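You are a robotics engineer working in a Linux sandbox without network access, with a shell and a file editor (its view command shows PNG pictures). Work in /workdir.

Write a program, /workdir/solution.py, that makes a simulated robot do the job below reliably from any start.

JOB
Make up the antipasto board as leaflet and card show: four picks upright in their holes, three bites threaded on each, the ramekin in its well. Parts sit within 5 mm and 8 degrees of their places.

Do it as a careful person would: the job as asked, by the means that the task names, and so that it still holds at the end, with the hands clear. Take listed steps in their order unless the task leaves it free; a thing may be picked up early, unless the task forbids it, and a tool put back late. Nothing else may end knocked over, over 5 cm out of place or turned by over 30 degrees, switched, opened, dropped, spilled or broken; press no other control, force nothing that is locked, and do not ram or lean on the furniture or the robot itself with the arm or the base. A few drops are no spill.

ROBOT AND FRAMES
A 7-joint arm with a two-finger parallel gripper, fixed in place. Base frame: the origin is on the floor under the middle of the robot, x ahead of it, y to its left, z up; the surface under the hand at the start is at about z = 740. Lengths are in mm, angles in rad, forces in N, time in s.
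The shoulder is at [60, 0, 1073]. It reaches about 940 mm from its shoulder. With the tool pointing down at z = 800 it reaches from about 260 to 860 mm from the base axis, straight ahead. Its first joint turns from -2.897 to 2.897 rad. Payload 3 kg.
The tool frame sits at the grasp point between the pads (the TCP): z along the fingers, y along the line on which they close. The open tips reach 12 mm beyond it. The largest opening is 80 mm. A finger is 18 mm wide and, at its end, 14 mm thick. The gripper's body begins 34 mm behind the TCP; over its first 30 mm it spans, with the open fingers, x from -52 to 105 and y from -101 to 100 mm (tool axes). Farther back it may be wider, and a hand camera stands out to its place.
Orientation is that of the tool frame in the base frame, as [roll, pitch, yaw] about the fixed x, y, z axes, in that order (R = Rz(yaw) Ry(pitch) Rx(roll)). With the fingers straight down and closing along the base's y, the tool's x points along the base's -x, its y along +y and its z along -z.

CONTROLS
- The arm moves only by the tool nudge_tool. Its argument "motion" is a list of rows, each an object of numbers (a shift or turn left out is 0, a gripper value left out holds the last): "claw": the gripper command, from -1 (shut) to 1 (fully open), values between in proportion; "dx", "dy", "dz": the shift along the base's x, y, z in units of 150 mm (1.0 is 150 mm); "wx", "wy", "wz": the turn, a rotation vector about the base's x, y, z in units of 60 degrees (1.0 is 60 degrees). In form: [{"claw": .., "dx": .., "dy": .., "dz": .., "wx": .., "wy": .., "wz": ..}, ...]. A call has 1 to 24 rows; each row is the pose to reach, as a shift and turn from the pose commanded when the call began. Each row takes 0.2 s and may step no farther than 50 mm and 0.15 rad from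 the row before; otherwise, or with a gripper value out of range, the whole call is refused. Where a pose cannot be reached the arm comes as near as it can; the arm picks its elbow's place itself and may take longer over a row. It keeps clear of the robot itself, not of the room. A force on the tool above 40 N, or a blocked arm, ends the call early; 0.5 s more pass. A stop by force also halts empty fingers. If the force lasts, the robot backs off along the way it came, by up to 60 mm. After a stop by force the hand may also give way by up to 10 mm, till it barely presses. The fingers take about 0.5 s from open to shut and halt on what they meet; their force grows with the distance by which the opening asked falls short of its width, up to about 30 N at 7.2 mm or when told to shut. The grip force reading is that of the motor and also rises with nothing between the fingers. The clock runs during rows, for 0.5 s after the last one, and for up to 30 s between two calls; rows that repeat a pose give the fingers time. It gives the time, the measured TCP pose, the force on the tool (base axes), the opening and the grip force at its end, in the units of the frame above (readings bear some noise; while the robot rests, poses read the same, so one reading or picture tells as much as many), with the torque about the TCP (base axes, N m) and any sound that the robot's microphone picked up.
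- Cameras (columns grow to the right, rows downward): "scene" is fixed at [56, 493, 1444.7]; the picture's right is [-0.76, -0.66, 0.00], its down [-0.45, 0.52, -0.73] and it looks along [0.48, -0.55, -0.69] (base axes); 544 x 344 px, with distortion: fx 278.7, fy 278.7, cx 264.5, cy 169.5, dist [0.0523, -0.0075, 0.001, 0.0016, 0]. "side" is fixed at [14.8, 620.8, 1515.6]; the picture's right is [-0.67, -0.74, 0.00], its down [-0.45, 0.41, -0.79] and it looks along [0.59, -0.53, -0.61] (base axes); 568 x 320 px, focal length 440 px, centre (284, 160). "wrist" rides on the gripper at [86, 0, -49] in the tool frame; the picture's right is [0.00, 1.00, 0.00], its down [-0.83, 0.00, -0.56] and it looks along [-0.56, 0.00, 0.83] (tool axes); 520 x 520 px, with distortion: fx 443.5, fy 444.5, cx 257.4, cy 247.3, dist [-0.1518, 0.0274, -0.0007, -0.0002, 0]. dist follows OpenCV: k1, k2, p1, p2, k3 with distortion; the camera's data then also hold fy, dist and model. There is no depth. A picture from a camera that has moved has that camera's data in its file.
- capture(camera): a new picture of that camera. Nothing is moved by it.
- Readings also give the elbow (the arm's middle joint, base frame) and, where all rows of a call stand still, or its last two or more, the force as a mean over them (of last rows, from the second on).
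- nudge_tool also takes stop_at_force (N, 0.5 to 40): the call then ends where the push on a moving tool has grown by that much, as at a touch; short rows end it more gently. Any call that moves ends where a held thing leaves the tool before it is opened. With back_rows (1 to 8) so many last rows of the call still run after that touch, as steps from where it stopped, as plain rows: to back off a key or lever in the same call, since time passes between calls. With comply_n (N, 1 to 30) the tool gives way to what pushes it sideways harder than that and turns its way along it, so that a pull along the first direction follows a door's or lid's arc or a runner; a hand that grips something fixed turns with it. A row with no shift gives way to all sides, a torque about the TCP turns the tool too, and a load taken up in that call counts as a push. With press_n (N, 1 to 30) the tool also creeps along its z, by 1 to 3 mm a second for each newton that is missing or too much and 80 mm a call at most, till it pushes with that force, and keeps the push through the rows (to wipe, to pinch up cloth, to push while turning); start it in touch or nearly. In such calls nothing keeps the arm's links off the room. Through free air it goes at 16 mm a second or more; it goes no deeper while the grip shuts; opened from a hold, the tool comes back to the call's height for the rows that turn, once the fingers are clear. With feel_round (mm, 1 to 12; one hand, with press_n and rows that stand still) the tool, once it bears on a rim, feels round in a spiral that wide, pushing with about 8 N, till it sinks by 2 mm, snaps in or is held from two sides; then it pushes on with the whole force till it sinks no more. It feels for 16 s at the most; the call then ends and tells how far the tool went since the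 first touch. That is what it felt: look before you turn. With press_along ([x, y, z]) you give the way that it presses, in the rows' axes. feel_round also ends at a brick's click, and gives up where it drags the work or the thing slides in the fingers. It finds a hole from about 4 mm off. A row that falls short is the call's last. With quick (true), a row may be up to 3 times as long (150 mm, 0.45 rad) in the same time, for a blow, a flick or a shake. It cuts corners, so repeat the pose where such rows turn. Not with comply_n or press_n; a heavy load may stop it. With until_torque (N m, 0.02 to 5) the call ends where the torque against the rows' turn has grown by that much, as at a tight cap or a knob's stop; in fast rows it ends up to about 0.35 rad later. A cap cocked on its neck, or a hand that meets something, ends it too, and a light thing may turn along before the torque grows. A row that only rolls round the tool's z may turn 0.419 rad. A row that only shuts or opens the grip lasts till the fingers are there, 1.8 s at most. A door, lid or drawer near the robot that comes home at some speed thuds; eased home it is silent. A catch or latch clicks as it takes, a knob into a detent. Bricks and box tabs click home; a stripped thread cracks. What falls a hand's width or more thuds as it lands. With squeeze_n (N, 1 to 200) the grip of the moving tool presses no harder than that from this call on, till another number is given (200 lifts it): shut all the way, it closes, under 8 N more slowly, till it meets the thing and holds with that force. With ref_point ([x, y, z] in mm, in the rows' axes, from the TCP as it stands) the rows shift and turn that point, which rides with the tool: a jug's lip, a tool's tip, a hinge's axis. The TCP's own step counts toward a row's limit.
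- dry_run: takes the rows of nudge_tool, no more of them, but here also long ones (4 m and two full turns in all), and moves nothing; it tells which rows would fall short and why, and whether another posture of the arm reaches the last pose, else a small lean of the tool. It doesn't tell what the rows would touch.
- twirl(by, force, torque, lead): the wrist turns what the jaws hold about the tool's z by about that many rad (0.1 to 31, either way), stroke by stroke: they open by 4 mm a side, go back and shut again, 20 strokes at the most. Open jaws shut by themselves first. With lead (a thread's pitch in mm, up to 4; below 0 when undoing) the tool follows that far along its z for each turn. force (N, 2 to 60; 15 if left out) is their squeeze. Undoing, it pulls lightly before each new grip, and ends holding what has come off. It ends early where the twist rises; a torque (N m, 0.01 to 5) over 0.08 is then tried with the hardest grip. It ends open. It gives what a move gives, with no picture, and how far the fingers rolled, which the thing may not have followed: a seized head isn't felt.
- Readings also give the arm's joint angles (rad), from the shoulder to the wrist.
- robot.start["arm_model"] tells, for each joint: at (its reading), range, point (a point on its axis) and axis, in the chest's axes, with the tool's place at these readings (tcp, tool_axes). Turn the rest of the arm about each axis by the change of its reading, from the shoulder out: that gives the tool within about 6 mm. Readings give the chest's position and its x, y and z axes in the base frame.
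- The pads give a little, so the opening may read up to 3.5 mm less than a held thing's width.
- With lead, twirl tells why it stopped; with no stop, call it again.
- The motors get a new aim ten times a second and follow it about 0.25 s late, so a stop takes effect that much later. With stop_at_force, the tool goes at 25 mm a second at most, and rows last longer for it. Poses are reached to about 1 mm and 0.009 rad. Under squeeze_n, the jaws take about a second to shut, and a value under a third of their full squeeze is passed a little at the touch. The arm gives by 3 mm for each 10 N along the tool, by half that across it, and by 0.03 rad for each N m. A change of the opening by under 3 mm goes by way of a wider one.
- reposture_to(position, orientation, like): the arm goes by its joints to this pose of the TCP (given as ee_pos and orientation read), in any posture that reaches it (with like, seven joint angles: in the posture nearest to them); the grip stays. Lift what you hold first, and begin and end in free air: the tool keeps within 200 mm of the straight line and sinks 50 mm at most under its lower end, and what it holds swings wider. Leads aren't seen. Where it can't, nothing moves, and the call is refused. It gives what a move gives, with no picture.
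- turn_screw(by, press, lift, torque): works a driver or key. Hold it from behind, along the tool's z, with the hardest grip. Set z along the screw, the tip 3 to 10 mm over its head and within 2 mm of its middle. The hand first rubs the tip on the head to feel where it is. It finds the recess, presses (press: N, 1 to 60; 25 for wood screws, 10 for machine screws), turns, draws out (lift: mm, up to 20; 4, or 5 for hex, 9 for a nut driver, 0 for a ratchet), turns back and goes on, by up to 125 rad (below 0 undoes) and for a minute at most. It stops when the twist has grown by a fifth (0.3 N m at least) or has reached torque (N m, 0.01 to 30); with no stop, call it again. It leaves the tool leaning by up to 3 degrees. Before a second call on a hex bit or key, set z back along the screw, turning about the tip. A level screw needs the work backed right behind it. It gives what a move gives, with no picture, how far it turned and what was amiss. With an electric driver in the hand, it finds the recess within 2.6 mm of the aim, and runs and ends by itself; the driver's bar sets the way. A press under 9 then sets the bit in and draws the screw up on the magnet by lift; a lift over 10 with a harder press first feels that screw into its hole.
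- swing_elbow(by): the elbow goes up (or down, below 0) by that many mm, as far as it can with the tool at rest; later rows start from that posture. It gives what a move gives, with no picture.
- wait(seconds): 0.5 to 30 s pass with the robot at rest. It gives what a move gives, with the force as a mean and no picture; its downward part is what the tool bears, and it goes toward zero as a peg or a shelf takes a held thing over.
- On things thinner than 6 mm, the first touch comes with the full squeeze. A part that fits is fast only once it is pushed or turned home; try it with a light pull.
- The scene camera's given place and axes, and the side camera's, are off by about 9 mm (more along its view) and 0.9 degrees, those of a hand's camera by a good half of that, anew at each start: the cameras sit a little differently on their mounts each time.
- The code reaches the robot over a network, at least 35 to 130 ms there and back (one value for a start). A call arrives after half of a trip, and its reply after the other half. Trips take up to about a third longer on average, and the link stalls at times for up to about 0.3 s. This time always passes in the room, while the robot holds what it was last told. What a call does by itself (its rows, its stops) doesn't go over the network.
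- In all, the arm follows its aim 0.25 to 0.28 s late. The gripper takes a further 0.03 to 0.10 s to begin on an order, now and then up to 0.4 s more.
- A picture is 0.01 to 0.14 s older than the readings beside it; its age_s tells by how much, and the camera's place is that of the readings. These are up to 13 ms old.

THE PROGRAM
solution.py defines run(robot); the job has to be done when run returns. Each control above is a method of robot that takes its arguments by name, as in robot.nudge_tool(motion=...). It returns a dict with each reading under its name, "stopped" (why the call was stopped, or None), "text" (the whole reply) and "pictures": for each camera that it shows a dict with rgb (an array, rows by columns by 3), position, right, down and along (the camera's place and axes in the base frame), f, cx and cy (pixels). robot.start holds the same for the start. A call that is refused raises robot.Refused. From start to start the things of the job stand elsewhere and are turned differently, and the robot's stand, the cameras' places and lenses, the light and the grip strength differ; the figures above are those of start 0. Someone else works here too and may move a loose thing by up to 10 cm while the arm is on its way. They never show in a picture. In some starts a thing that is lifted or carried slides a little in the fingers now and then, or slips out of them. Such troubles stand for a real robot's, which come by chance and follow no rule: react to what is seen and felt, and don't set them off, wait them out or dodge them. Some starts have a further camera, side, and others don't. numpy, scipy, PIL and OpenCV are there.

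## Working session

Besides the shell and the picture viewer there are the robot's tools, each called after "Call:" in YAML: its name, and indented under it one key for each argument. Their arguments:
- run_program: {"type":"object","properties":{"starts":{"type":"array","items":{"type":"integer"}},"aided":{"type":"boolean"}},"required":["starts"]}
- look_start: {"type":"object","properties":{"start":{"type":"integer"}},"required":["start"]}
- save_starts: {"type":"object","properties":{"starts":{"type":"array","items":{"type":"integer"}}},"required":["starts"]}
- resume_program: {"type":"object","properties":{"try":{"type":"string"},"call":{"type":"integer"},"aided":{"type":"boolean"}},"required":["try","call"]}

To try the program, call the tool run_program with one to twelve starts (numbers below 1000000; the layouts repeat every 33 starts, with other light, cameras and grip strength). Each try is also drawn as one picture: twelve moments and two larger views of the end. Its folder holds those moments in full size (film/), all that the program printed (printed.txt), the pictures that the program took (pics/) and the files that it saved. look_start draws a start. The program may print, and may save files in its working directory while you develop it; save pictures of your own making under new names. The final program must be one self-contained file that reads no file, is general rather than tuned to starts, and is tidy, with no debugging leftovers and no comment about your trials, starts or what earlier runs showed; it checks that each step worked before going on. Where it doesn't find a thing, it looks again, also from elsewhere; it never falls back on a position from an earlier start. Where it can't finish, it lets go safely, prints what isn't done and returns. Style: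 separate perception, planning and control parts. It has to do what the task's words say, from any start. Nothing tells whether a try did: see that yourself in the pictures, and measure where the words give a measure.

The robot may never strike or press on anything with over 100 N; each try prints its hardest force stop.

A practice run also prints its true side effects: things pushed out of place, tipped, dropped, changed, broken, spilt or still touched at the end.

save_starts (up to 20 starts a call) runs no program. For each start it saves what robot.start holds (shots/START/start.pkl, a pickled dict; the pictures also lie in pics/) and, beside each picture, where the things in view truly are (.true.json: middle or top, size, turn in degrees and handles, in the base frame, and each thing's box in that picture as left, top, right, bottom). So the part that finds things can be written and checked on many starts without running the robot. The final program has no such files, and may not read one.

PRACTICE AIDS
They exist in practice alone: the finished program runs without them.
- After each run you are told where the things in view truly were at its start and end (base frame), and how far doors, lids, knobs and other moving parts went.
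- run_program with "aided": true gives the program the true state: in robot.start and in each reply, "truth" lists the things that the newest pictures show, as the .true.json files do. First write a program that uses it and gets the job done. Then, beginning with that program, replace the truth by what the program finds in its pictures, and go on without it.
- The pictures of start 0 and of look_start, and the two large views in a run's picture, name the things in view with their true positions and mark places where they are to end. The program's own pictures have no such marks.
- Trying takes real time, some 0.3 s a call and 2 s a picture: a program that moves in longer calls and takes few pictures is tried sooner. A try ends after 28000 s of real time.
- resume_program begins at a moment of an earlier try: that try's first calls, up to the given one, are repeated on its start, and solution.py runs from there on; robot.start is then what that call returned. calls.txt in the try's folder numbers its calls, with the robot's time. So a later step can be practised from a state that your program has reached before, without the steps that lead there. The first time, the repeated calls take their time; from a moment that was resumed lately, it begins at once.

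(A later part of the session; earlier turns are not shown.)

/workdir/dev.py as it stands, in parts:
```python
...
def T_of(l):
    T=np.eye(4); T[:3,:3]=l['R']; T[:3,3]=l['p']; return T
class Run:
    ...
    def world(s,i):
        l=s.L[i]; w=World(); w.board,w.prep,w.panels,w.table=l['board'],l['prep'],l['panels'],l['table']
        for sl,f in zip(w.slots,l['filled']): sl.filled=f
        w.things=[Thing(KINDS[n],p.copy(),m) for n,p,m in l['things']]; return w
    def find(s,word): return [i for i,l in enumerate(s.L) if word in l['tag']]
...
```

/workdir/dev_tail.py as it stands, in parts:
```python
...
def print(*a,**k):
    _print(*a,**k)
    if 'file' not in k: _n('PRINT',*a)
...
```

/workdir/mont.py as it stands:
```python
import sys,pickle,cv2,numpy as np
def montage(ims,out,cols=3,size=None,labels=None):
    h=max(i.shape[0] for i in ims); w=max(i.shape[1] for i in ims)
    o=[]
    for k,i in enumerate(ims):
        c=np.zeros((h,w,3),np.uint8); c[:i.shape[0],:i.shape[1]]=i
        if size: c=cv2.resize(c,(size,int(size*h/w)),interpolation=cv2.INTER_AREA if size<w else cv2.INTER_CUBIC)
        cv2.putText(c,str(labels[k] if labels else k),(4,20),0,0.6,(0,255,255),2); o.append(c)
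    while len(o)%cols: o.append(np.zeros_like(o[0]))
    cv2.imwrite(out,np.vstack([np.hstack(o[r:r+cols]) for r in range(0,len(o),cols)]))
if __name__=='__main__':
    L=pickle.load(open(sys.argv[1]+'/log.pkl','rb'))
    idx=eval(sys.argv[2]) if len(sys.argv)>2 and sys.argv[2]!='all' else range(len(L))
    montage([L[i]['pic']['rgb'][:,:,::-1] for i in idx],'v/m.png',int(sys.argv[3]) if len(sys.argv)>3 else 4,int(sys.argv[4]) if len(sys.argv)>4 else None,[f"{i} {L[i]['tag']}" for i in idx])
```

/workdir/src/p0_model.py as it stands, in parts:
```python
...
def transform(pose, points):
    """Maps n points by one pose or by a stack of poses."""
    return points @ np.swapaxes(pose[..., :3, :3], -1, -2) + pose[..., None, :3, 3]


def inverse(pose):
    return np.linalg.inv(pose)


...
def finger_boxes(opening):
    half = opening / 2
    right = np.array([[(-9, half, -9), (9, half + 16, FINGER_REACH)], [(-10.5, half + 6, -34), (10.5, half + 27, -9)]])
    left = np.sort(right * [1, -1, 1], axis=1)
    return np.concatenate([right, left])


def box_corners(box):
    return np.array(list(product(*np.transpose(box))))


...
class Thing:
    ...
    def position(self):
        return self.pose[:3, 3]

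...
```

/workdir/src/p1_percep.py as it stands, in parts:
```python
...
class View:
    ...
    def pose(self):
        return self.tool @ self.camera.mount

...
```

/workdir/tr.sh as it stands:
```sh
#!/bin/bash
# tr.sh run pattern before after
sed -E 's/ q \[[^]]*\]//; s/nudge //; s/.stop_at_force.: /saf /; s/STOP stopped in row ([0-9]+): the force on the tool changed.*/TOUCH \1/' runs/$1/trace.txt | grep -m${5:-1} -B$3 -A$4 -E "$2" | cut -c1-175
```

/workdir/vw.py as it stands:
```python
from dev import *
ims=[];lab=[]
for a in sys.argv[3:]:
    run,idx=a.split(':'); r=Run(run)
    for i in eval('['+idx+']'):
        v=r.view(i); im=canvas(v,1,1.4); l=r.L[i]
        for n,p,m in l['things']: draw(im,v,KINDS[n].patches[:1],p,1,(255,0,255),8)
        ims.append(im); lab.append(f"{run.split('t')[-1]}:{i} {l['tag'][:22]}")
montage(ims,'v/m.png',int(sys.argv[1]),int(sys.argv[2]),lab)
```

```bash
cd /workdir && python3 - <<'EOF'
from dev import *
r=Run('014_start25'); i=r.find('examine')[-1]; w=r.world(i); print(i,[(t.kind.name,transform(inverse(w.board),t.position[None])[0],t.pose[:3,2]) for t in w.things])
EOF
grep -E "^    measure olive" runs/014_start25/trace.txt | tail -2; echo; ./tr.sh 014_start4 "has turned" 14 0 1 | cut -c1-150; echo;  ./tr.sh 014_start7 "met something" 5 0 1 | cut -c1-150; grep -E "^[0-9]+ t[0-9]+ " runs/014_start7/trace.txt | grep -oE " (insert|thread|go<look_at|go<overview<search|set_down)" | sort | uniq -c; python3 -c "
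from dev import *
r=Run('014_start25'); print(r.find('examine')[-2:])" > /tmp/i; python3 vw.py 2 380 014_start25:$(tr -d '[] ' < /tmp/i)
```

```text
185 [('ramekin', array([237.78,   3.64, -15.  ]), array([0., 0., 1.])), ('olive', array([ -4.24,  76.06, -19.5 ]), array([0., 0., 1.]))]
    measure olive [623.9 152.9 750.9] tilt 87 share 0.73/102
    measure olive [624.1 153.1 750.8] tilt 88 share 0.75/101

201 t425 18  go<hover<put_in [552.1, 222.3, 917.9] op 28.1 F [-0.1, -0.1, 0.6]  
202 pic 67 hover<put_in TRUE held [ 0.5 -0.3  2.2] tilt 73
    measure_held mozzarella was [-0.2  0.   1.5] now [1.  0.  1.4] turn [ 0. -0.  0.] share 0.24/118
    fit board_is_still_there d [0.  0.6 0. ] [542.9 223.6 772. ] tilt 0 share 0.46/74
    fit measure_tip d [ 0.1  0.5 -0. ] [551.9 221.9 816.5] tilt 0 share 0.62/20
    measure_tip [ 0.2  0.9 -0. ]
203 t426 3  thread<put_in [552.1, 222.7, 896.6] op 28.1 F [-0.1, 1.1, -0.8]  
204 t428 14 {saf 2.5} thread<put_in [552.8, 223.8, 892.7] op 28.1 F [-1.0, 0.4, 1.8] TOUCH 7
205 t430 5  thread<put_in [553.0, 223.5, 917.0] op 28.1 F [-0.1, 0.5, -0.3]  
206 t431 4  go<thread<put_in [512.8, 230.7, 917.0] op 28.1 F [0.2, 0.3, 0.2]  
207 pic 68 thread<put_in TRUE held [0.5 0.3 2.8] tilt 73
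208 t433 4  go<thread<put_in [552.5, 222.6, 917.4] op 28.1 F [0.2, -0.3, -1.0]  
209 pic 69 thread<put_in TRUE held [0.9 0.2 1.5] tilt 73
    measure_held mozzarella was [-0.2  0.   1.5] now [-4.7  0.   6.3] turn [ -0.1 -32.6  -0.1] share 0.39/101
PRINT mozzarella on pick 3: the mozzarella has turned in the fingers

311 t532 6  go<reach_round<pick_up [542.3, -300.1, 805.3] op 45.3 F [0.3, 0.6, 0.6]  
312 pic 93 reach_round<pick_up 
    fit reach_round d [ 0.1 -0.1  0. ] [ 541.8 -300.1  748.7] tilt 0 share 0.82/111
313 t533 2  reach_round<pick_up [542.7, -300.1, 792.5] op 45.3 F [0.1, 0.4, 0.3]  
314 t535 10 {saf 4.0} reach_round<pick_up [542.8, -299.2, 763.5] op 45.3 F [0.3, -0.3, -0.2] TOUCH 9
PRINT salami on pick 4: the fingers met something beside the salami
     52  go<look_at
      6  go<overview<search
    114  insert
     36  thread
```

View /workdir/v/m.png

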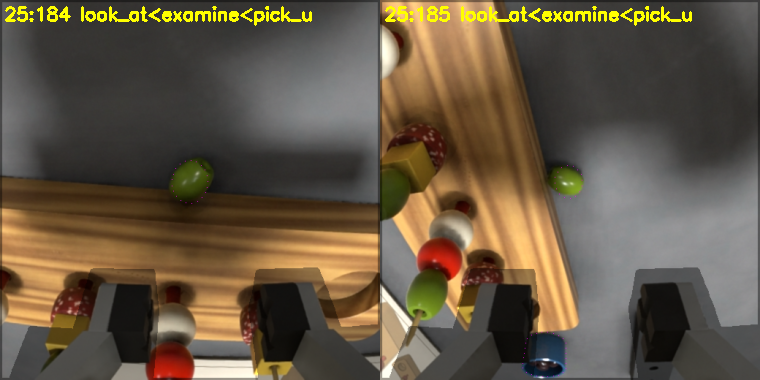

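```bash
cd /workdir && grep -E "^    measure mozz|pic .*pick_up TRUE" runs/014_start4/trace.txt | sed -n '9,14p' | cut -c1-120; python3 - <<'EOF'
from dev import *
r=Run('014_start7'); w=r.world(93); T=T_of(r.L[93]); T[2,3]=763.5
print('finger corners in prep frame',np.abs(transform(inverse(w.prep)@T,np.concatenate([box_corners(b) for b in finger_boxes(45.3)[::2]])))[1::2,:2].round(0).tolist())
import collections
print(collections.Counter(l['slot'][0] for l in r.L if l['tag'].startswith('insert')))
EOF
grep -n -m12 -E "insert<put_in|measure_held pick" runs/014_start7/trace.txt | head -0; n=$(grep -n -m1 "pic .* insert" runs/014_start7/trace.txt | cut -d: -f1); sed -n "$((n-9)),$((n+12))p" runs/014_start7/trace.txt | sed -E 's/ q \[[^]]*\]//; s/nudge //; s/.stop_at_force.: /saf /; s/STOP stopped in row ([0-9]+): the force on the tool changed.*/TOUCH \1/; s/<put_in//' | cut -c1-130
```

```text
    measure mozzarella [ 362.6 -105.1  752.9] tilt 0 share 0.75/159
182 pic 61 pick_up TRUE held [ 0.3 -0.4  3.9] tilt 0
    measure mozzarella [464.7  74.5 754.3] tilt 87 share 0.89/108
197 pic 66 pick_up TRUE held [1.  0.3 1.5] tilt 115
    measure mozzarella [382.6 441.4 753.9] tilt 62 share 0.90/134
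227 pic 73 pick_up TRUE held [0.2 0.1 3. ] tilt 119
finger corners in prep frame [[120.0, 94.0], [108.0, 106.0], [132.0, 107.0], [121.0, 118.0], [163.0, 51.0], [152.0, 63.0], [176.0, 64.0], [164.0, 75.0]]
Counter({'pick 2': 12, 'pick 4': 10, 'pick 1': 6, 'pick 3': 6})
43 t106 24  go<look_at<relocate_board<hover [540.9, 45.4, 1037.9] op 1.9 F [-0.5, -0.2, 0.5]  
44 pic 18 look_at<relocate_board<hover TRUE held [-0.6  0.1 38.9] tilt 0
    fit relocate_board d [ 0.6 -1.   0. ] [604.2 158.2 772. ] tilt 0 share 0.82/681
45 t110 15  go<hover [614.2, 283.7, 1005.6] op 1.9 F [-0.4, -0.4, -0.3]  
46 pic 19 hover TRUE held [ 0.2 -0.1 38.6] tilt 1
    measure_held pick was [-0.1 -0.6 37.7] now [ 0.  -0.6 37.2] turn [-0.   0.2  0. ] share 0.69/122
47 t113 9  insert [614.4, 283.5, 877.6] op 1.9 F [-0.9, 0.2, 0.9]  
48 t114 18 {saf 4.0} insert [615.1, 283.7, 872.9] op 1.9 F [0.2, -0.3, -1.1] TOUCH 6
49 t116 6  insert [614.9, 283.4, 896.6] op 1.9 F [0.0, 0.4, 0.4]  
50 pic 20 insert TRUE held [-0.  -0.1 38.6] tilt 1
    measure_held pick was [ 0.1 -0.6 38.4] now [ 0.  -0.6 36.9] turn [-0. -0.  0.] share 0.57/122
51 t118 3  insert [615.6, 282.4, 877.2] op 1.9 F [-0.1, -0.4, -1.1]  
52 t119 18 {saf 4.0} insert [615.1, 283.0, 872.9] op 1.9 F [0.3, -0.4, 0.5] TOUCH 5
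53 t121 6  insert [614.8, 283.1, 897.5] op 1.9 F [0.5, 0.0, 0.0]  
54 pic 21 insert TRUE held [-0.2  0.2 38.5] tilt 1
    measure_held pick was [ 0.  -0.6 38.4] now [ 0.  -0.6 36.9] turn [-0.  0.  0.] share 0.59/122
55 t123 3  insert [614.8, 282.8, 877.7] op 1.9 F [0.7, -0.3, 0.0]  
56 t124 18 {saf 4.0} insert [615.3, 282.7, 872.9] op 1.9 F [-0.1, -1.1, -0.2] TOUCH 5
57 t126 6  insert [615.4, 282.2, 896.5] op 1.9 F [-0.1, 0.2, 0.0]  
58 pic 22 insert TRUE held [-0.5 -0.1 38.5] tilt 1
    measure_held pick was [ 0.1 -0.6 38.4] now [ 0.  -0.6 37.1] turn [-0.  -0.1  0. ] share 0.59/122
59 t128 3  insert [616.2, 282.7, 876.9] op 1.9 F [-1.0, 0.0, 0.5]  
```

```bash
cd /workdir && wc -l src/*.py && cat src/p4_job.py
```

```text
  263 src/p0_model.py
  623 src/p1_percep.py
  371 src/p2_plan.py
  103 src/p3_control.py
  392 src/p4_job.py
 1752 total


# ======================================================================================
# The job
# ======================================================================================

class Job:
    """Surveys the table, then fills the leaflet's places step by step and checks each."""

    SETBACKS_PER_STEP = 14

    def __init__(self, robot):
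        self.arm, self.world = Arm(robot), World()
        self.camera = Camera(robot.start["pictures"]["wrist"], self.arm.pose)
        self.planner = Planner(Kinematics(robot.start), self.camera, self.world)
        self.load = None        # kind of the thing in the fingers and its pose in the tool frame
        self.grasp = None       # how it was taken
        self.bearings = []      # directions in which the table lies
        self.searches = 0

    def run(self):
        for attempts_left in (2, 1, 0):
            try:
                self.survey()
                break
            except Setback:
                if not attempts_left:
                    raise
        for step in self.world.steps:
            self.fill(step)

    # ---- moving and looking

    @property
    def twist(self):
        return polar(self.arm.aim)[3]

    def go(self, goal):
        corners = self.planner.route(self.arm.aim, goal, max(self.arm.opening, self.arm.asked_opening), self.load)
        if corners is None:
            raise Setback("found no free route")
        self.arm.move(corners, *((30.0, 0.11) if self.load else ()))

    def view(self):
        return View(self.camera, self.arm.picture(), self.arm.pose, self.arm.opening)

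    def look_at(self, target, distance, unlike=(), twist=None, tilt=0.0):
        twist = np.clip(self.twist, -1.2, 0.8) if twist is None else twist
        lowest = TABLE_Z + 160 + self.load[1][2, 3] + self.load[0].height / 2 if self.load else 0.0
        pose = self.planner.view(target, distance, twist, max(self.arm.opening, self.arm.asked_opening), unlike, tilt, lowest)
        if pose is None:
            raise Setback("found no place to look from")
        self.go(pose)
        return self.view()

    def overview(self, bearing, near=False):
        """A view from high up toward one bearing: of the whole table's depth, or of its near part."""
        pose = from_polar((430, bearing, 1090, 0, 0, -0.5, 0) if near else (400, bearing, 1130, 0, 0, -0.05, 0))
        if self.world.board is None:
            self.arm.move([pose])
        else:
            self.go(pose)
        return self.view()

    # ---- getting to know the table

    def sweep(self):
        """Overviews to both sides for as long as the table goes on."""
        first = float(np.clip(polar(self.arm.aim)[1], -0.9, 1.2))
        views = {first: self.overview(first)}
        for side in (-1, 1) if first < 0.2 else (1, -1):
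            bearing = first
            while abs(bearing + 0.48 * side - 0.2) < 1.75:
                ahead = [(*(SHOULDER + r * np.array([np.cos(bearing + side * a), np.sin(bearing + side * a)])), TABLE_Z)
                         for r in np.arange(480, 720, 15) for a in (0.3, 0.34, 0.38)]
                if not table_goes_on(views[bearing], np.array(ahead)):
                    break
                bearing += 0.48 * side
                views[bearing] = self.overview(bearing)
        self.bearings = sorted(views)
        return list(views.values())

    def survey(self):
        """Finds the furniture, calibrates the camera on the board and lists the loose things."""
        world = self.world
        self.arm.asked_opening = Arm.FULL_OPENING
        views = self.sweep()
        board = find_board(views)
        if board is None:
            views += [self.overview(bearing + 0.24, near=True) for bearing in self.bearings[:-1]]
            board = find_board(views)
        if board is None:
            raise Setback("the board is nowhere to be seen")
        world.board, world.table = board, find_table(views)
        self.map_table(views)
        self.calibrate()
        self.map_table(views)

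    def map_table(self, views):
        world = self.world
        world.panels, world.prep = find_panels(views, world.board), find_slab(views, PREP_BODY, PREP_SIZE)
        world.things = []
        for view in views:
            update_things(world, view)

    def calibrate(self):
        """Views the board from four sides and fits the camera's mount to them."""
        views = []
        for twist, distance, along in ((0.0, 290, 0), (1.3, 210, -50), (-1.2, 210, 50), (-2.5, 250, 0)):
            target = transform(self.world.board, np.array([[along, 0, 0]]))[0]
            views.append(self.look_at(target, distance, views, twist))
        mount = self.camera.mount
        for board in (self.world.board, self.world.board @ yawed(np.pi)):
            result = calibrate(views, board)
            if result.share > 0.4:
                self.world.board, self.camera.slack = result.pose, 1.5
                return
            self.camera.mount = mount
        raise Setback("the board's holes do not fit their model")

    def search(self):
        """Looks over the whole table again, each time from other places."""
        self.searches += 1
        offset, near = (0.0, 0.24, -0.12, 0.12)[self.searches // 2 % 4], self.searches % 2 == 1
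        for bearing in sorted(self.bearings, reverse=polar(self.arm.aim)[1] > np.mean(self.bearings)):
            update_things(self.world, self.overview(np.clip(bearing + offset, self.bearings[0], self.bearings[-1]), near))

    def relocate_board(self):
        """Finds the board again after it has been moved."""
        world = self.world
        bearing = polar(world.board @ FINGERS_DOWN)[1]
        self.rise_clear(1000)
        views = [self.overview(bearing + offset) for offset in (-0.2, 0.2)]
        pose = find_slab(views, BOARD_BODY, BOARD_SIZE)
        if pose is None:
            raise Setback("the board is nowhere to be seen")
        world.board = pose if pose[:3, 0] @ world.board[:3, 0] > 0 else pose @ yawed(np.pi)
        for twist in (0.6, -0.6):
            views.append(self.look_at(world.board[:3, 3], 300, views[2:], twist))
        world.board = fit(views[2:], board_patches(world), world.board, level_spread(5, 0.03), (10, 5, 3, 2)).pose

    # ---- one step of the leaflet

    def fill(self, step):
        """Fills the places of one step, trying again after each setback."""
        for _ in range(len(step) + self.SETBACKS_PER_STEP):
            slot = None
            try:
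                self.free_hand()
                slot, thing = self.next_part(step)
                if self.pick_up(thing, slot):
                    self.put_in(slot)
            except Setback as setback:
                print(f"{slot.label if slot else 'next part'}: {setback}")
                self.arm.forget_aim()
            if all(slot.filled for slot in step):
                return
        raise Setback("too many setbacks in one step")

    def next_part(self, step):
        """An empty place of the step and a loose thing for it, from a new search if need be."""
        for looks_left in (3, 2, 1, 0):
            choices = [(slot, thing) for slot in step if not slot.filled for thing in self.world.things if thing.kind is slot.kind]
            slot, thing = min(choices, default=(None, None), key=lambda choice: (choice[1].failures, choice[1].missed))
            if thing and (thing.failures < 3 or looks_left < 3):
                thing.failures += 1
                return slot, thing
            if looks_left:
                self.search()
        raise Setback("cannot find it on the table")

    # ---- taking a thing

    def examine(self, thing):
        """Looks at a thing from two sides. Gives it, or the one of its kind that is now nearest, with the views."""
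        views = []
        for _ in range(5):
            middle = (thing.middle + thing.position) / 2
            view = self.look_at(middle, 300 if thing.missed else 185 if thing.kind in BITES else 230, views)
            was_missed = thing.missed
            update_things(self.world, view)
            seen = [t for t in self.world.things if t.kind is thing.kind and not t.missed and norm(t.position - thing.position) < 160]
            if seen and (thing.missed or was_missed):
                thing, views = min(seen, key=lambda t: norm(t.position - thing.position)), []
            elif thing.missed > 1:
                break
            else:
                views.append(view)
                if len(views) > 1 and not thing.missed:
                    return thing, views[-2:]
        raise Setback(f"the {thing.kind.name} is not where it was")

    def pick_up(self, thing, slot):
        """Measures a thing, takes it and lifts it. Tells whether the grasp suits its place too."""
        arm, kind = self.arm, thing.kind
        arm.asked_opening = jaw_opening(kind)
        thing, views = self.examine(thing)
        arm.straighten_elbow()
        result = measure(views, thing)
        if result.share < 0.35:
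            raise Setback(f"could not make out how the {kind.name} lies")
        thing.pose = result.pose
        fitting = self.planner.grasp(thing, slot, self.twist)
        grasp = fitting or self.planner.makeshift_grasp(thing, self.twist)
        if grasp is None:
            raise Setback(f"found no grasp for the {kind.name}")
        self.reach_round(thing, grasp)
        arm.set_fingers(0, squeeze_n=kind.squeeze)
        if not self.holds(kind):
            raise Setback(f"the fingers shut to {arm.opening:.1f} mm, which is not a {kind.name}")
        self.world.things.remove(thing)
        if stands_in_socket(kind, thing.pose):
            self.world.sockets.append(thing.position)
        self.load, self.grasp = (kind, grasp.held), grasp
        self.check_load(self.view(), (0.6, 0.2, 0.004))
        arm.rise(45, 12.0)
        return fitting is not None

    def reach_round(self, thing, grasp):
        """Lowers the open fingers round a thing, after a last look that it is still there."""
        arm, kind = self.arm, thing.kind
        self.go(shifted(grasp.tool, 50 * UP))
        check = fit_outline(self.view(), kind, grasp.thing)
        shift = (check.pose - grasp.thing)[:3, 3]
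        if check.share < 0.25 or norm(shift) > 4:
            raise Setback(f"the {kind.name} has moved")
        grasp.tool, grasp.thing = shifted(grasp.tool, shift / 2), shifted(grasp.thing, shift / 2)
        thing.tried.append(grasp.tool)
        arm.move([shifted(grasp.tool, 36 * UP)])
        if arm.lower(grasp.tool[2, 3], 4.0, 4.0) > 3.0:
            raise Setback(f"the fingers met something beside the {kind.name}")
        grasp.tool = arm.pose

    def holds(self, kind):
        return max(1.0, 0.95 * kind.width - 4) < self.arm.opening < kind.width + 2

    def check_load(self, view, spread):
        """Makes sure that the thing is still held and measures how it sits in the fingers."""
        kind, held = self.load
        if not self.holds(kind):
            raise Setback(f"the {kind.name} slipped out of the fingers")
        result = measure_held(view, kind, held, spread)
        if result.share > 0.3:
            self.load = (kind, inverse(view.tool) @ result.pose)

    # ---- putting a thing in its place

    def put_in(self, slot):
        """Carries the held thing over its place, works it in, lets go and checks it."""
        arm, kind = self.arm, slot.kind
        goal, view = self.hover(slot)
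        if kind in BITES:
            self.thread(slot, goal, view)
        else:
            self.insert(kind, goal)
        arm.set_fingers(jaw_opening(kind))
        self.load, slot.filled = None, True
        arm.rise(self.world.board[2, 3] + PICK_TIP + 45 - arm.aim[2, 3])
        place, views = self.world.board @ slot.pose, [self.view()]
        while not sits_in_place(views[-1], kind, place):
            if len(views) > 3:
                slot.filled = False
                raise Setback("it did not end in its place")
            views.append(self.look_at(place[:3, 3], 230, views, tilt=-0.2))

    def tool_for(self, goal, height=0.0):
        """Tool pose that holds the load at a height over a goal."""
        return shifted(goal, height * UP) @ inverse(self.load[1])

    def over_the_tips(self, goal):
        """How far above its goal the load is well over the picks."""
        return self.world.board[2, 3] + PICK_TIP + 26 - (goal[2, 3] - self.load[0].height / 2)

    def hover(self, slot):
        """Brings the load over its place and looks at it and the board. Gives its goal and that view."""
        for relocated in (False, True):
            seat = self.planner.placing(slot, self.load[1])
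            if seat is None:
                raise Setback(f"cannot reach the place with the {slot.kind.name} held like this")
            goal = seat @ self.load[1]
            self.go(self.tool_for(goal, self.over_the_tips(goal)))
            view = self.view()
            self.check_load(view, (0.3, 2.5, 0.008))
            if relocated or board_is_still_there(view, self.world):
                return goal, view
            self.relocate_board()

    def insert(self, kind, goal):
        """Lowers a pick or the ramekin into its hole, trying round about where it meets the rim."""
        arm = self.arm
        depth = self.world.board[2, 3] - (goal[2, 3] - kind.height / 2)
        for offset in [0, 0, 0, *search_ring(1.0), *search_ring(2.0), *search_ring(3.2)]:
            aim = shifted(goal, offset)
            arm.move([self.tool_for(aim, depth + 6)], 25.0)
            seat = self.tool_for(aim)[2, 3]
            left = arm.lower(seat - 2, 4.0, 1.5) - 2
            if 2 < left < depth - 0.7:
                left = arm.lower(seat - 2, 9.0, 1.5) - 2
            if not self.holds(kind):
                raise Setback(f"the {kind.name} slipped out of the fingers")
            if left < depth - 10:
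                return
            if left > depth - 0.7:      # it stands on the board, which tells how far it hangs down
                self.load = (kind, inverse(arm.aim) @ shifted(arm.aim @ self.load[1], (depth - left) * UP))
            arm.rise(depth + 6, 8.0)
            self.check_load(self.view(), (0.3, 2.5, 0.01))
        raise Setback(f"the {kind.name} would not go in")

    def thread(self, slot, goal, view):
        """Lowers a bite gently over the tip of its pick, and measures both anew where it meets the tip."""
        arm, kind, views = self.arm, slot.kind, [view]
        mouth = self.world.board[2, 3] + PICK_TIP - (goal[2, 3] - kind.height / 2)
        for offset in [0, 0, *search_ring(2.0)[:4]]:
            aim = shifted(goal, measure_tip(views, self.world.board, slot) + offset)
            arm.move([self.tool_for(aim, mouth + 5)], 25.0)
            seat = self.tool_for(aim)[2, 3]
            if arm.lower(seat + mouth - 9, 2.5, 1.0) < 1.5 and arm.lower(seat, 4.0, 2.5) < mouth - kind.height + 2:
                if not self.holds(kind):
                    raise Setback(f"the {kind.name} slipped out of the fingers")
                return
            arm.rise(self.tool_for(goal, self.over_the_tips(goal))[2, 3] - arm.aim[2, 3], 10.0)
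            over = arm.aim.copy()
            views = []
            for aside in (40, 0):
                self.go(over @ make_pose((0, aside, 0)))
                views.append(self.view())
            self.check_load(views[-1], (0.5, 2.5, 0.3))
            if norm(turn_between(self.grasp.held, self.load[1])) > 0.2:
                raise Setback(f"the {kind.name} has turned in the fingers")
        raise Setback(f"the {kind.name} would not go on its pick")

    # ---- getting out of trouble

    def rise_clear(self, z):
        if self.arm.aim[2, 3] < z - 3:
            self.arm.rise(z - self.arm.aim[2, 3])

    def free_hand(self):
        """Leaves the hand empty, open and over everything on the table."""
        arm = self.arm
        if arm.wrist_is_folded:
            self.unfold_wrist()
        if self.load and self.holds(self.load[0]):
            self.set_down()
        elif self.load:
            kind = self.load[0]
            self.world.things.append(Thing(kind, make_pose((*arm.aim[:2, 3], TABLE_Z + kind.height / 2)), missed=1))
        elif arm.asked_opening == 0:
            arm.set_fingers(arm.opening + 13)
        self.load = None
        self.rise_clear(TABLE_Z + 180)

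    def unfold_wrist(self):
        """Brings the arm back into the posture that the planner counts on, high over the table."""
        arm = self.arm
        with suppress(Setback):
            self.rise_clear(TABLE_Z + 340)
        pose = from_polar((450, polar(arm.aim)[1], TABLE_Z + 360, 0, 0, 0, 0))
        arm.reposture(pose, self.planner.kinematics.joints_for(pose[None])[0][0])

    def set_down(self):
        """Puts the held thing down on a free spot; a pick from the stand goes back there."""
        arm, (kind, held) = self.arm, self.load
        self.rise_clear(TABLE_Z + 180 + held[2, 3] + kind.height / 2)
        spot = None if stands_in_socket(kind, self.grasp.thing) else self.planner.parking(kind, self.grasp)
        spot = self.grasp.thing @ inverse(held) if spot is None else spot
        self.go(shifted(spot, 30 * UP))
        arm.lower(spot[2, 3] - 1, 3.0, 2.0)
        arm.set_fingers(jaw_opening(kind))
        self.world.things.append(Thing(kind, arm.pose @ held))

    def finish(self):
        """Takes the hand well away from the board and says what is done."""
        for _ in range(3):
            try:
                self.free_hand()
                self.rise_clear(TABLE_Z + 260)
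                break
            except Setback as setback:
                print(f"clearing the hand: {setback}")
                self.arm.forget_aim()
        missing = [slot.label for slot in self.world.slots if not slot.filled]
        print("Not done: " + ", ".join(missing) if missing else "The board is made up.")


def run(robot):
    job = Job(robot)
    try:
        job.run()
    except Setback as setback:
        print(f"Giving up: {setback}")
    job.finish()
```

```bash
cd /workdir && cat src/p0_model.py src/p3_control.py
```

```text
"""Makes up the antipasto board: four picks, three bites on each, then the ramekin.

The file has five parts: the model of the things, perception, planning, control and the job.
Lengths are in mm and angles in rad. A pose is a 4 x 4 matrix in the robot's base frame.
"""
from contextlib import suppress
from dataclasses import dataclass, field
from functools import partial
from itertools import product

import cv2
import numpy as np
from scipy import ndimage
from scipy.spatial.transform import Rotation

# ======================================================================================
# Model: geometry helpers and the shapes of the things
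# ======================================================================================

UP = np.array([0.0, 0.0, 1.0])


def make_pose(position=(0, 0, 0), turn=(0, 0, 0)):
    """Pose from a position and a rotation vector."""
    pose = np.eye(4)
    pose[:3, :3] = Rotation.from_rotvec(np.array(turn, float)).as_matrix()
    pose[:3, 3] = position
    return pose


def yawed(yaw, position=(0, 0, 0)):
    return make_pose(position, (0, 0, yaw))


def shifted(pose, shift):
    """The pose, moved along the base axes."""
    return make_pose(shift) @ pose


def along_axis(position, axis, spin=0.0):
    """Pose whose z is the given axis and whose y is level before the spin."""
    heading = np.arctan2(axis[1], axis[0])
    tilt = np.arctan2(np.hypot(axis[0], axis[1]), axis[2])
    return yawed(heading, position) @ make_pose(turn=(0, tilt, 0)) @ yawed(spin)


def transform(pose, points):
    """Maps n points by one pose or by a stack of poses."""
    return points @ np.swapaxes(pose[..., :3, :3], -1, -2) + pose[..., None, :3, 3]


def inverse(pose):
    return np.linalg.inv(pose)


def norm(vectors):
    return np.linalg.norm(vectors, axis=-1)


def wrap(angle):
    return (angle + np.pi) % (2 * np.pi) - np.pi


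def tilt_of(pose):
    """Angle between the pose's z line and the vertical."""
    return np.arccos(np.clip(np.abs(pose[..., 2, 2]), 0, 1))


def is_lying(pose):
    return tilt_of(pose) > 0.9


def turn_between(first, second):
    """Rotation vector, in base axes, from one pose to another."""
    return Rotation.from_matrix(second[..., :3, :3] @ np.swapaxes(first[..., :3, :3], -1, -2)).as_rotvec()


def revolved(profile, x=0.0):
    """Points on the circles of a list of (radius, height), about an upright axis at x."""
    angles = np.linspace(0, 2 * np.pi, 36, endpoint=False)
    return np.array([(x + r * np.cos(a), r * np.sin(a), z) for r, z in profile for a in angles])


def barrel(radius, pole_radius, height):
    """Points on an ellipsoid whose poles are cut flat."""
    last = np.arccos(pole_radius / radius)
    latitudes = np.linspace(-last, last, 15)
    return revolved(zip(radius * np.cos(latitudes), height / 2 * np.sin(latitudes) / np.sin(last)))


def slab(length, width, bottom, top, corner=0.0):
    """Points round a box with rounded upright edges."""
    angles = np.linspace(0, np.pi / 2, 7)
    return np.array([(sx * (length / 2 - corner + corner * np.cos(a)), sy * (width / 2 - corner + corner * np.sin(a)), z)
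                     for sx, sy, z, a in product((-1, 1), (-1, 1), (bottom, top), angles)])


@dataclass(eq=False)
class Patch:
    """A convex piece of one colour. A hole shows only from the side that `facing` (z, +-1) names."""
    points: np.ndarray
    colour: str
    facing: int = 0


@dataclass(eq=False)
class Kind:
    """A sort of loose thing, with its middle at the origin and its axis along z."""
    name: str
    colour: str
    width: float
    height: float
    patches: list
    balls: np.ndarray           # spheres (x, y, z, radius) that cover it
    squeeze: float = 15.0
    square: bool = False


def bite(name, colour, width, height, body, bulk, square=False):
    bores = [Patch(revolved([(BORE_RADIUS, side * height / 2)]), "hole", side) for side in (1, -1)]
    return Kind(name, colour, width, height, [Patch(body, colour)] + bores, np.array([[0, 0, 0, bulk]]), square=square)


BORE_RADIUS = 3.7
MOZZARELLA = bite("mozzarella", "white", 28, 25, barrel(14.4, 7.4, 25), 14.5)
TOMATO = bite("tomato", "red", 26, 24, barrel(13.3, 6.3, 24), 13.5)
OLIVE = bite("olive", "green", 20, 25, barrel(10.2, 6.1, 25), 12.0)
SALAMI = bite("salami", "red", 32, 16, barrel(15.8, 14.8, 16), 17.0)
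CHEESE = bite("cheese", "yellow", 20, 20, slab(20, 20, -10, 10), 14.5, square=True)
BITES = (MOZZARELLA, TOMATO, OLIVE, SALAMI, CHEESE)

FOOT_LENGTH, FOOT_RADIUS = 32.0, 5.0
PICK = Kind("pick", "red", 3, 125,
            [Patch(revolved([(3.6, -62.5), (FOOT_RADIUS, -59.5), (FOOT_RADIUS, -30.5)]), "red"),
             Patch(revolved([(1.5, -30.5), (1.5, 54), (0.4, 62.5)]), "wood")],
            np.array([[0, 0, z, 5.5 if z < -30 else 2.5] for z in np.linspace(-58, 60.5, 21)]), squeeze=200.0)
RAMEKIN = Kind("ramekin", "blue", 52, 34, [Patch(revolved([(22.5, -17), (25.3, -13.5), (26, 17)]), "blue")],
               np.array([[*point, 9.5] for point in revolved([(17.5, -9), (17.5, 10)])[::3]]), squeeze=200.0)

# What the card shows on each pick, bottom bite first, from the far end of the board to the well.
RECIPE = ((MOZZARELLA, TOMATO, OLIVE), (SALAMI, CHEESE, OLIVE)) * 2

TABLE_Z = 740.0
ROBOT_RADIUS = 280.0

# Furniture has its origin in the middle of its top face. The board's x points to the well.
BOARD_SIZE = np.array([320.0, 120.0, 32.0])
HOLE_X, HOLE_RADIUS, HOLE_DEPTH = (-125.0, -67.0, -9.0, 49.0), 5.3, 18.0
WELL_X, WELL_RADIUS, WELL_DEPTH = 114.6, 27.5, 20.0
BOARD_BODY = Patch(slab(*BOARD_SIZE[:2], -BOARD_SIZE[2], 0, corner=14), "wood")
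BOARD_HOLES = [Patch(revolved([(HOLE_RADIUS, 0)], x), "hole", 1) for x in HOLE_X]
BOARD_WELL = Patch(revolved([(WELL_RADIUS, 0)], WELL_X), "rim", 1)

PREP_SIZE = np.array([230.0, 185.0, 10.0])
PREP_BODY = Patch(slab(*PREP_SIZE[:2], -PREP_SIZE[2], 0), "blue")

# The pick stand, as one block round each of its sockets.
SOCKET_SIZE, SOCKET_DEPTH = np.array([54.0, 54.0, 22.0]), 12.0


def stands_in_socket(kind, pose):
    return kind is PICK and not is_lying(pose)


# Leaflet and card are tents. Their origin is the middle of the front foot; x points behind them.
PANEL_SIZES, PANEL_LEAN = ((420.0, 297.0), (260.0, 184.0)), 0.436


def panel_face(width, length):
    back, top = length * np.sin(PANEL_LEAN), length * np.cos(PANEL_LEAN)
    return np.array([(s * back, y, s * top) for s in np.linspace(0, 1, 12) for y in np.linspace(-width / 2, width / 2, 12)])


# The hand as boxes (lowest corner, highest corner) in the tool frame.
HAND_BODY = np.array([
    [(-21, -101, -100), (21, 101, -34)],    # palm
    [(-52, -24, -100), (-20, 24, -44)],     # lug on its back
    [(20, -15, -110), (70, 15, -68)],       # camera bracket
    [(66, -16, -92), (108, 16, -48)],       # camera
    [(-46, -46, -160), (46, 46, -98)],      # flange
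], float)
FINGER_REACH = 12.0


def finger_boxes(opening):
    half = opening / 2
    right = np.array([[(-9, half, -9), (9, half + 16, FINGER_REACH)], [(-10.5, half + 6, -34), (10.5, half + 27, -9)]])
    left = np.sort(right * [1, -1, 1], axis=1)
    return np.concatenate([right, left])


def box_corners(box):
    return np.array(list(product(*np.transpose(box))))


@dataclass(eq=False)
class Thing:
    """A loose thing that has been seen, and how often it has since been looked for in vain."""
    kind: Kind
    pose: np.ndarray
    missed: int = 0
    failures: int = 0
    tried: list = field(default_factory=list)       # tool poses of grasps that came to nothing

    @property
    def position(self):
        return self.pose[:3, 3]

    @property
    def middle(self):
        """The middle of its coloured part."""
        points = self.kind.patches[0].points
        return transform(self.pose, (points.min(axis=0) + points.max(axis=0))[None] / 2)[0]


@dataclass(eq=False)
class Slot:
    """A place in the finished board. Its pose is in the board's frame."""
    kind: Kind
    pose: np.ndarray
    label: str
    filled: bool = False


def leaflet_steps():
    """The places to fill, step by step: picks, bottom bites, middle bites, olives, ramekin."""
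    steps = [[Slot(PICK, make_pose((x, 0, PICK.height / 2 - HOLE_DEPTH)), f"pick {i + 1}") for i, x in enumerate(HOLE_X)]]
    for level in range(3):
        steps.append([])
        for i, (x, stack) in enumerate(zip(HOLE_X, RECIPE)):
            z = FOOT_LENGTH - HOLE_DEPTH + sum(kind.height for kind in stack[:level]) + stack[level].height / 2
            steps[-1].append(Slot(stack[level], make_pose((x, 0, z)), f"{stack[level].name} on pick {i + 1}"))
    return steps + [[Slot(RAMEKIN, make_pose((WELL_X, 0, RAMEKIN.height / 2 - WELL_DEPTH)), "ramekin in its well")]]


@dataclass(eq=False)
class World:
    """What is known of the table."""
    steps: list = field(default_factory=leaflet_steps)
    table: np.ndarray = None                        # outline
    board: np.ndarray = None
    prep: np.ndarray = None
    panels: list = field(default_factory=list)      # (pose, size)
    sockets: list = field(default_factory=list)     # where picks have stood in the stand
    things: list = field(default_factory=list)

    @property
    def slots(self):
        return [slot for step in self.steps for slot in step]

    def placed(self):
        return [Thing(slot.kind, self.board @ slot.pose) for slot in self.slots if slot.filled]

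    def table_margin(self, position):
        """How far a point lies within the table's edge and outside the robot's own foot."""
        return min(cv2.pointPolygonTest(self.table, tuple(map(float, position[:2])), True), norm(position[:2]) - ROBOT_RADIUS)

    def support_z(self, position):
        """Height of the surface under a point."""
        for pose, size in ((self.board, BOARD_SIZE), (self.prep, PREP_SIZE)):
            if pose is not None and np.all(np.abs(transform(inverse(pose), position[None])[0, :2]) < size[:2] / 2):
                return pose[2, 3]
        return TABLE_Z


# ======================================================================================
# Control: moving the arm and the fingers
# ======================================================================================

class Setback(Exception):
    """A step did not work out. The job may try it again."""


class Arm:
    """Turns tool poses into calls of the robot and keeps track of the pose that it was told."""

    ROWS, SHIFT_UNIT, TURN_UNIT, FULL_OPENING = 24, 150.0, np.pi / 3, 80.0

    def __init__(self, robot):
        self.robot, self.reading = robot, robot.start
        self.aim, self.checks = self.pose, 0
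        self.asked_opening = min(self.opening, self.FULL_OPENING)

    @property
    def pose(self):
        return make_pose(self.reading["ee_pos"], Rotation.from_euler("xyz", self.reading["orientation"]).as_rotvec())

    @property
    def opening(self):
        return float(self.reading["opening"])

    def call(self, control, **arguments):
        try:
            self.reading = control(**arguments)
        except self.robot.Refused as refusal:
            raise Setback(f"the robot refused a call ({refusal})") from refusal

    def row(self, pose):
        shift, turn = (pose - self.aim)[:3, 3] / self.SHIFT_UNIT, turn_between(self.aim, pose) / self.TURN_UNIT
        values = (2 * self.asked_opening / self.FULL_OPENING - 1, *shift, *turn)
        return dict(zip(("claw", "dx", "dy", "dz", "wx", "wy", "wz"), map(float, values)))

    def follow(self, poses, **options):
        """Runs through the poses, one row each. Tells whether it got to the end."""
        while poses:
            far = np.flatnonzero(norm(turn_between(self.aim, np.array(poses))) > 2.6)
            count = min([self.ROWS, len(poses), *far[:1]])
            self.call(self.robot.nudge_tool, motion=[self.row(pose) for pose in poses[:count]], **options)
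            if self.reading["stopped"]:
                return False
            self.aim, poses = poses[count - 1], poses[count:]
        return True

    def correct_aim(self):
        """Each arrival scatters a little; their mean tells where the arm is really being held."""
        shift, turn = (self.pose - self.aim)[:3, 3], turn_between(self.aim, self.pose)
        self.checks = 0 if norm(shift) > 4 or norm(turn) > 0.04 else self.checks + 1
        share = max(1 / (self.checks + 1), 0.15)
        self.aim = make_pose(self.aim[:3, 3] + share * shift, share * turn) @ make_pose(turn=turn_between(np.eye(4), self.aim))

    def forget_aim(self):
        self.aim, self.checks = self.pose, 0

    def move(self, corners, step=42.0, turn=0.135):
        """Goes through free air by way of the corners."""
        poses = [pose for a, b in zip([self.aim] + corners, corners) for pose in leg(a, b, step, turn)]
        if not self.follow(poses + poses[-1:]):
            self.forget_aim()
            raise Setback(f"the arm was stopped on its way ({self.reading['stopped']})")
        self.correct_aim()
        if norm((self.pose - corners[-1])[:3, 3]) > 10:
            raise Setback("the arm fell short of its pose")

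    def rise(self, height, step=20.0):
        self.move([shifted(self.aim, height * UP)], step)

    def lower(self, z, force, step):
        """Goes straight down to a height or until a touch. Gives the height that is left."""
        heights = np.linspace(0, z - self.aim[2, 3], int(abs(z - self.aim[2, 3]) / step) + 2)[1:]
        if not self.follow([shifted(self.aim, height * UP) for height in heights], stop_at_force=force):
            self.aim[2, 3] = self.pose[2, 3]
        return self.pose[2, 3] - z

    def set_fingers(self, opening, **options):
        self.asked_opening = float(np.clip(opening, 0, self.FULL_OPENING))
        self.follow([self.aim.copy()] * 2, **options)

    def straighten_elbow(self):
        """Swings the elbow back up, where the planner expects it, if it has drifted aside."""
        joints = self.reading["joint angles"]
        if abs(np.sin(joints[2]) * np.sin(joints[1])) > 0.12:
            self.call(self.robot.swing_elbow, by=150)
            self.forget_aim()

    @property
    def wrist_is_folded(self):
        joints = self.reading["joint angles"]
        return joints[5] < 0.0 or abs(joints[4]) > 2.3

    def reposture(self, pose, joints):
        angles = Rotation.from_matrix(pose[:3, :3]).as_euler("xyz")
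        self.call(self.robot.reposture_to, position=pose[:3, 3].tolist(), orientation=angles.tolist(), like=joints.tolist())
        self.forget_aim()

    def picture(self):
        return self.robot.capture(camera="wrist")["pictures"]["wrist"]["rgb"]
```

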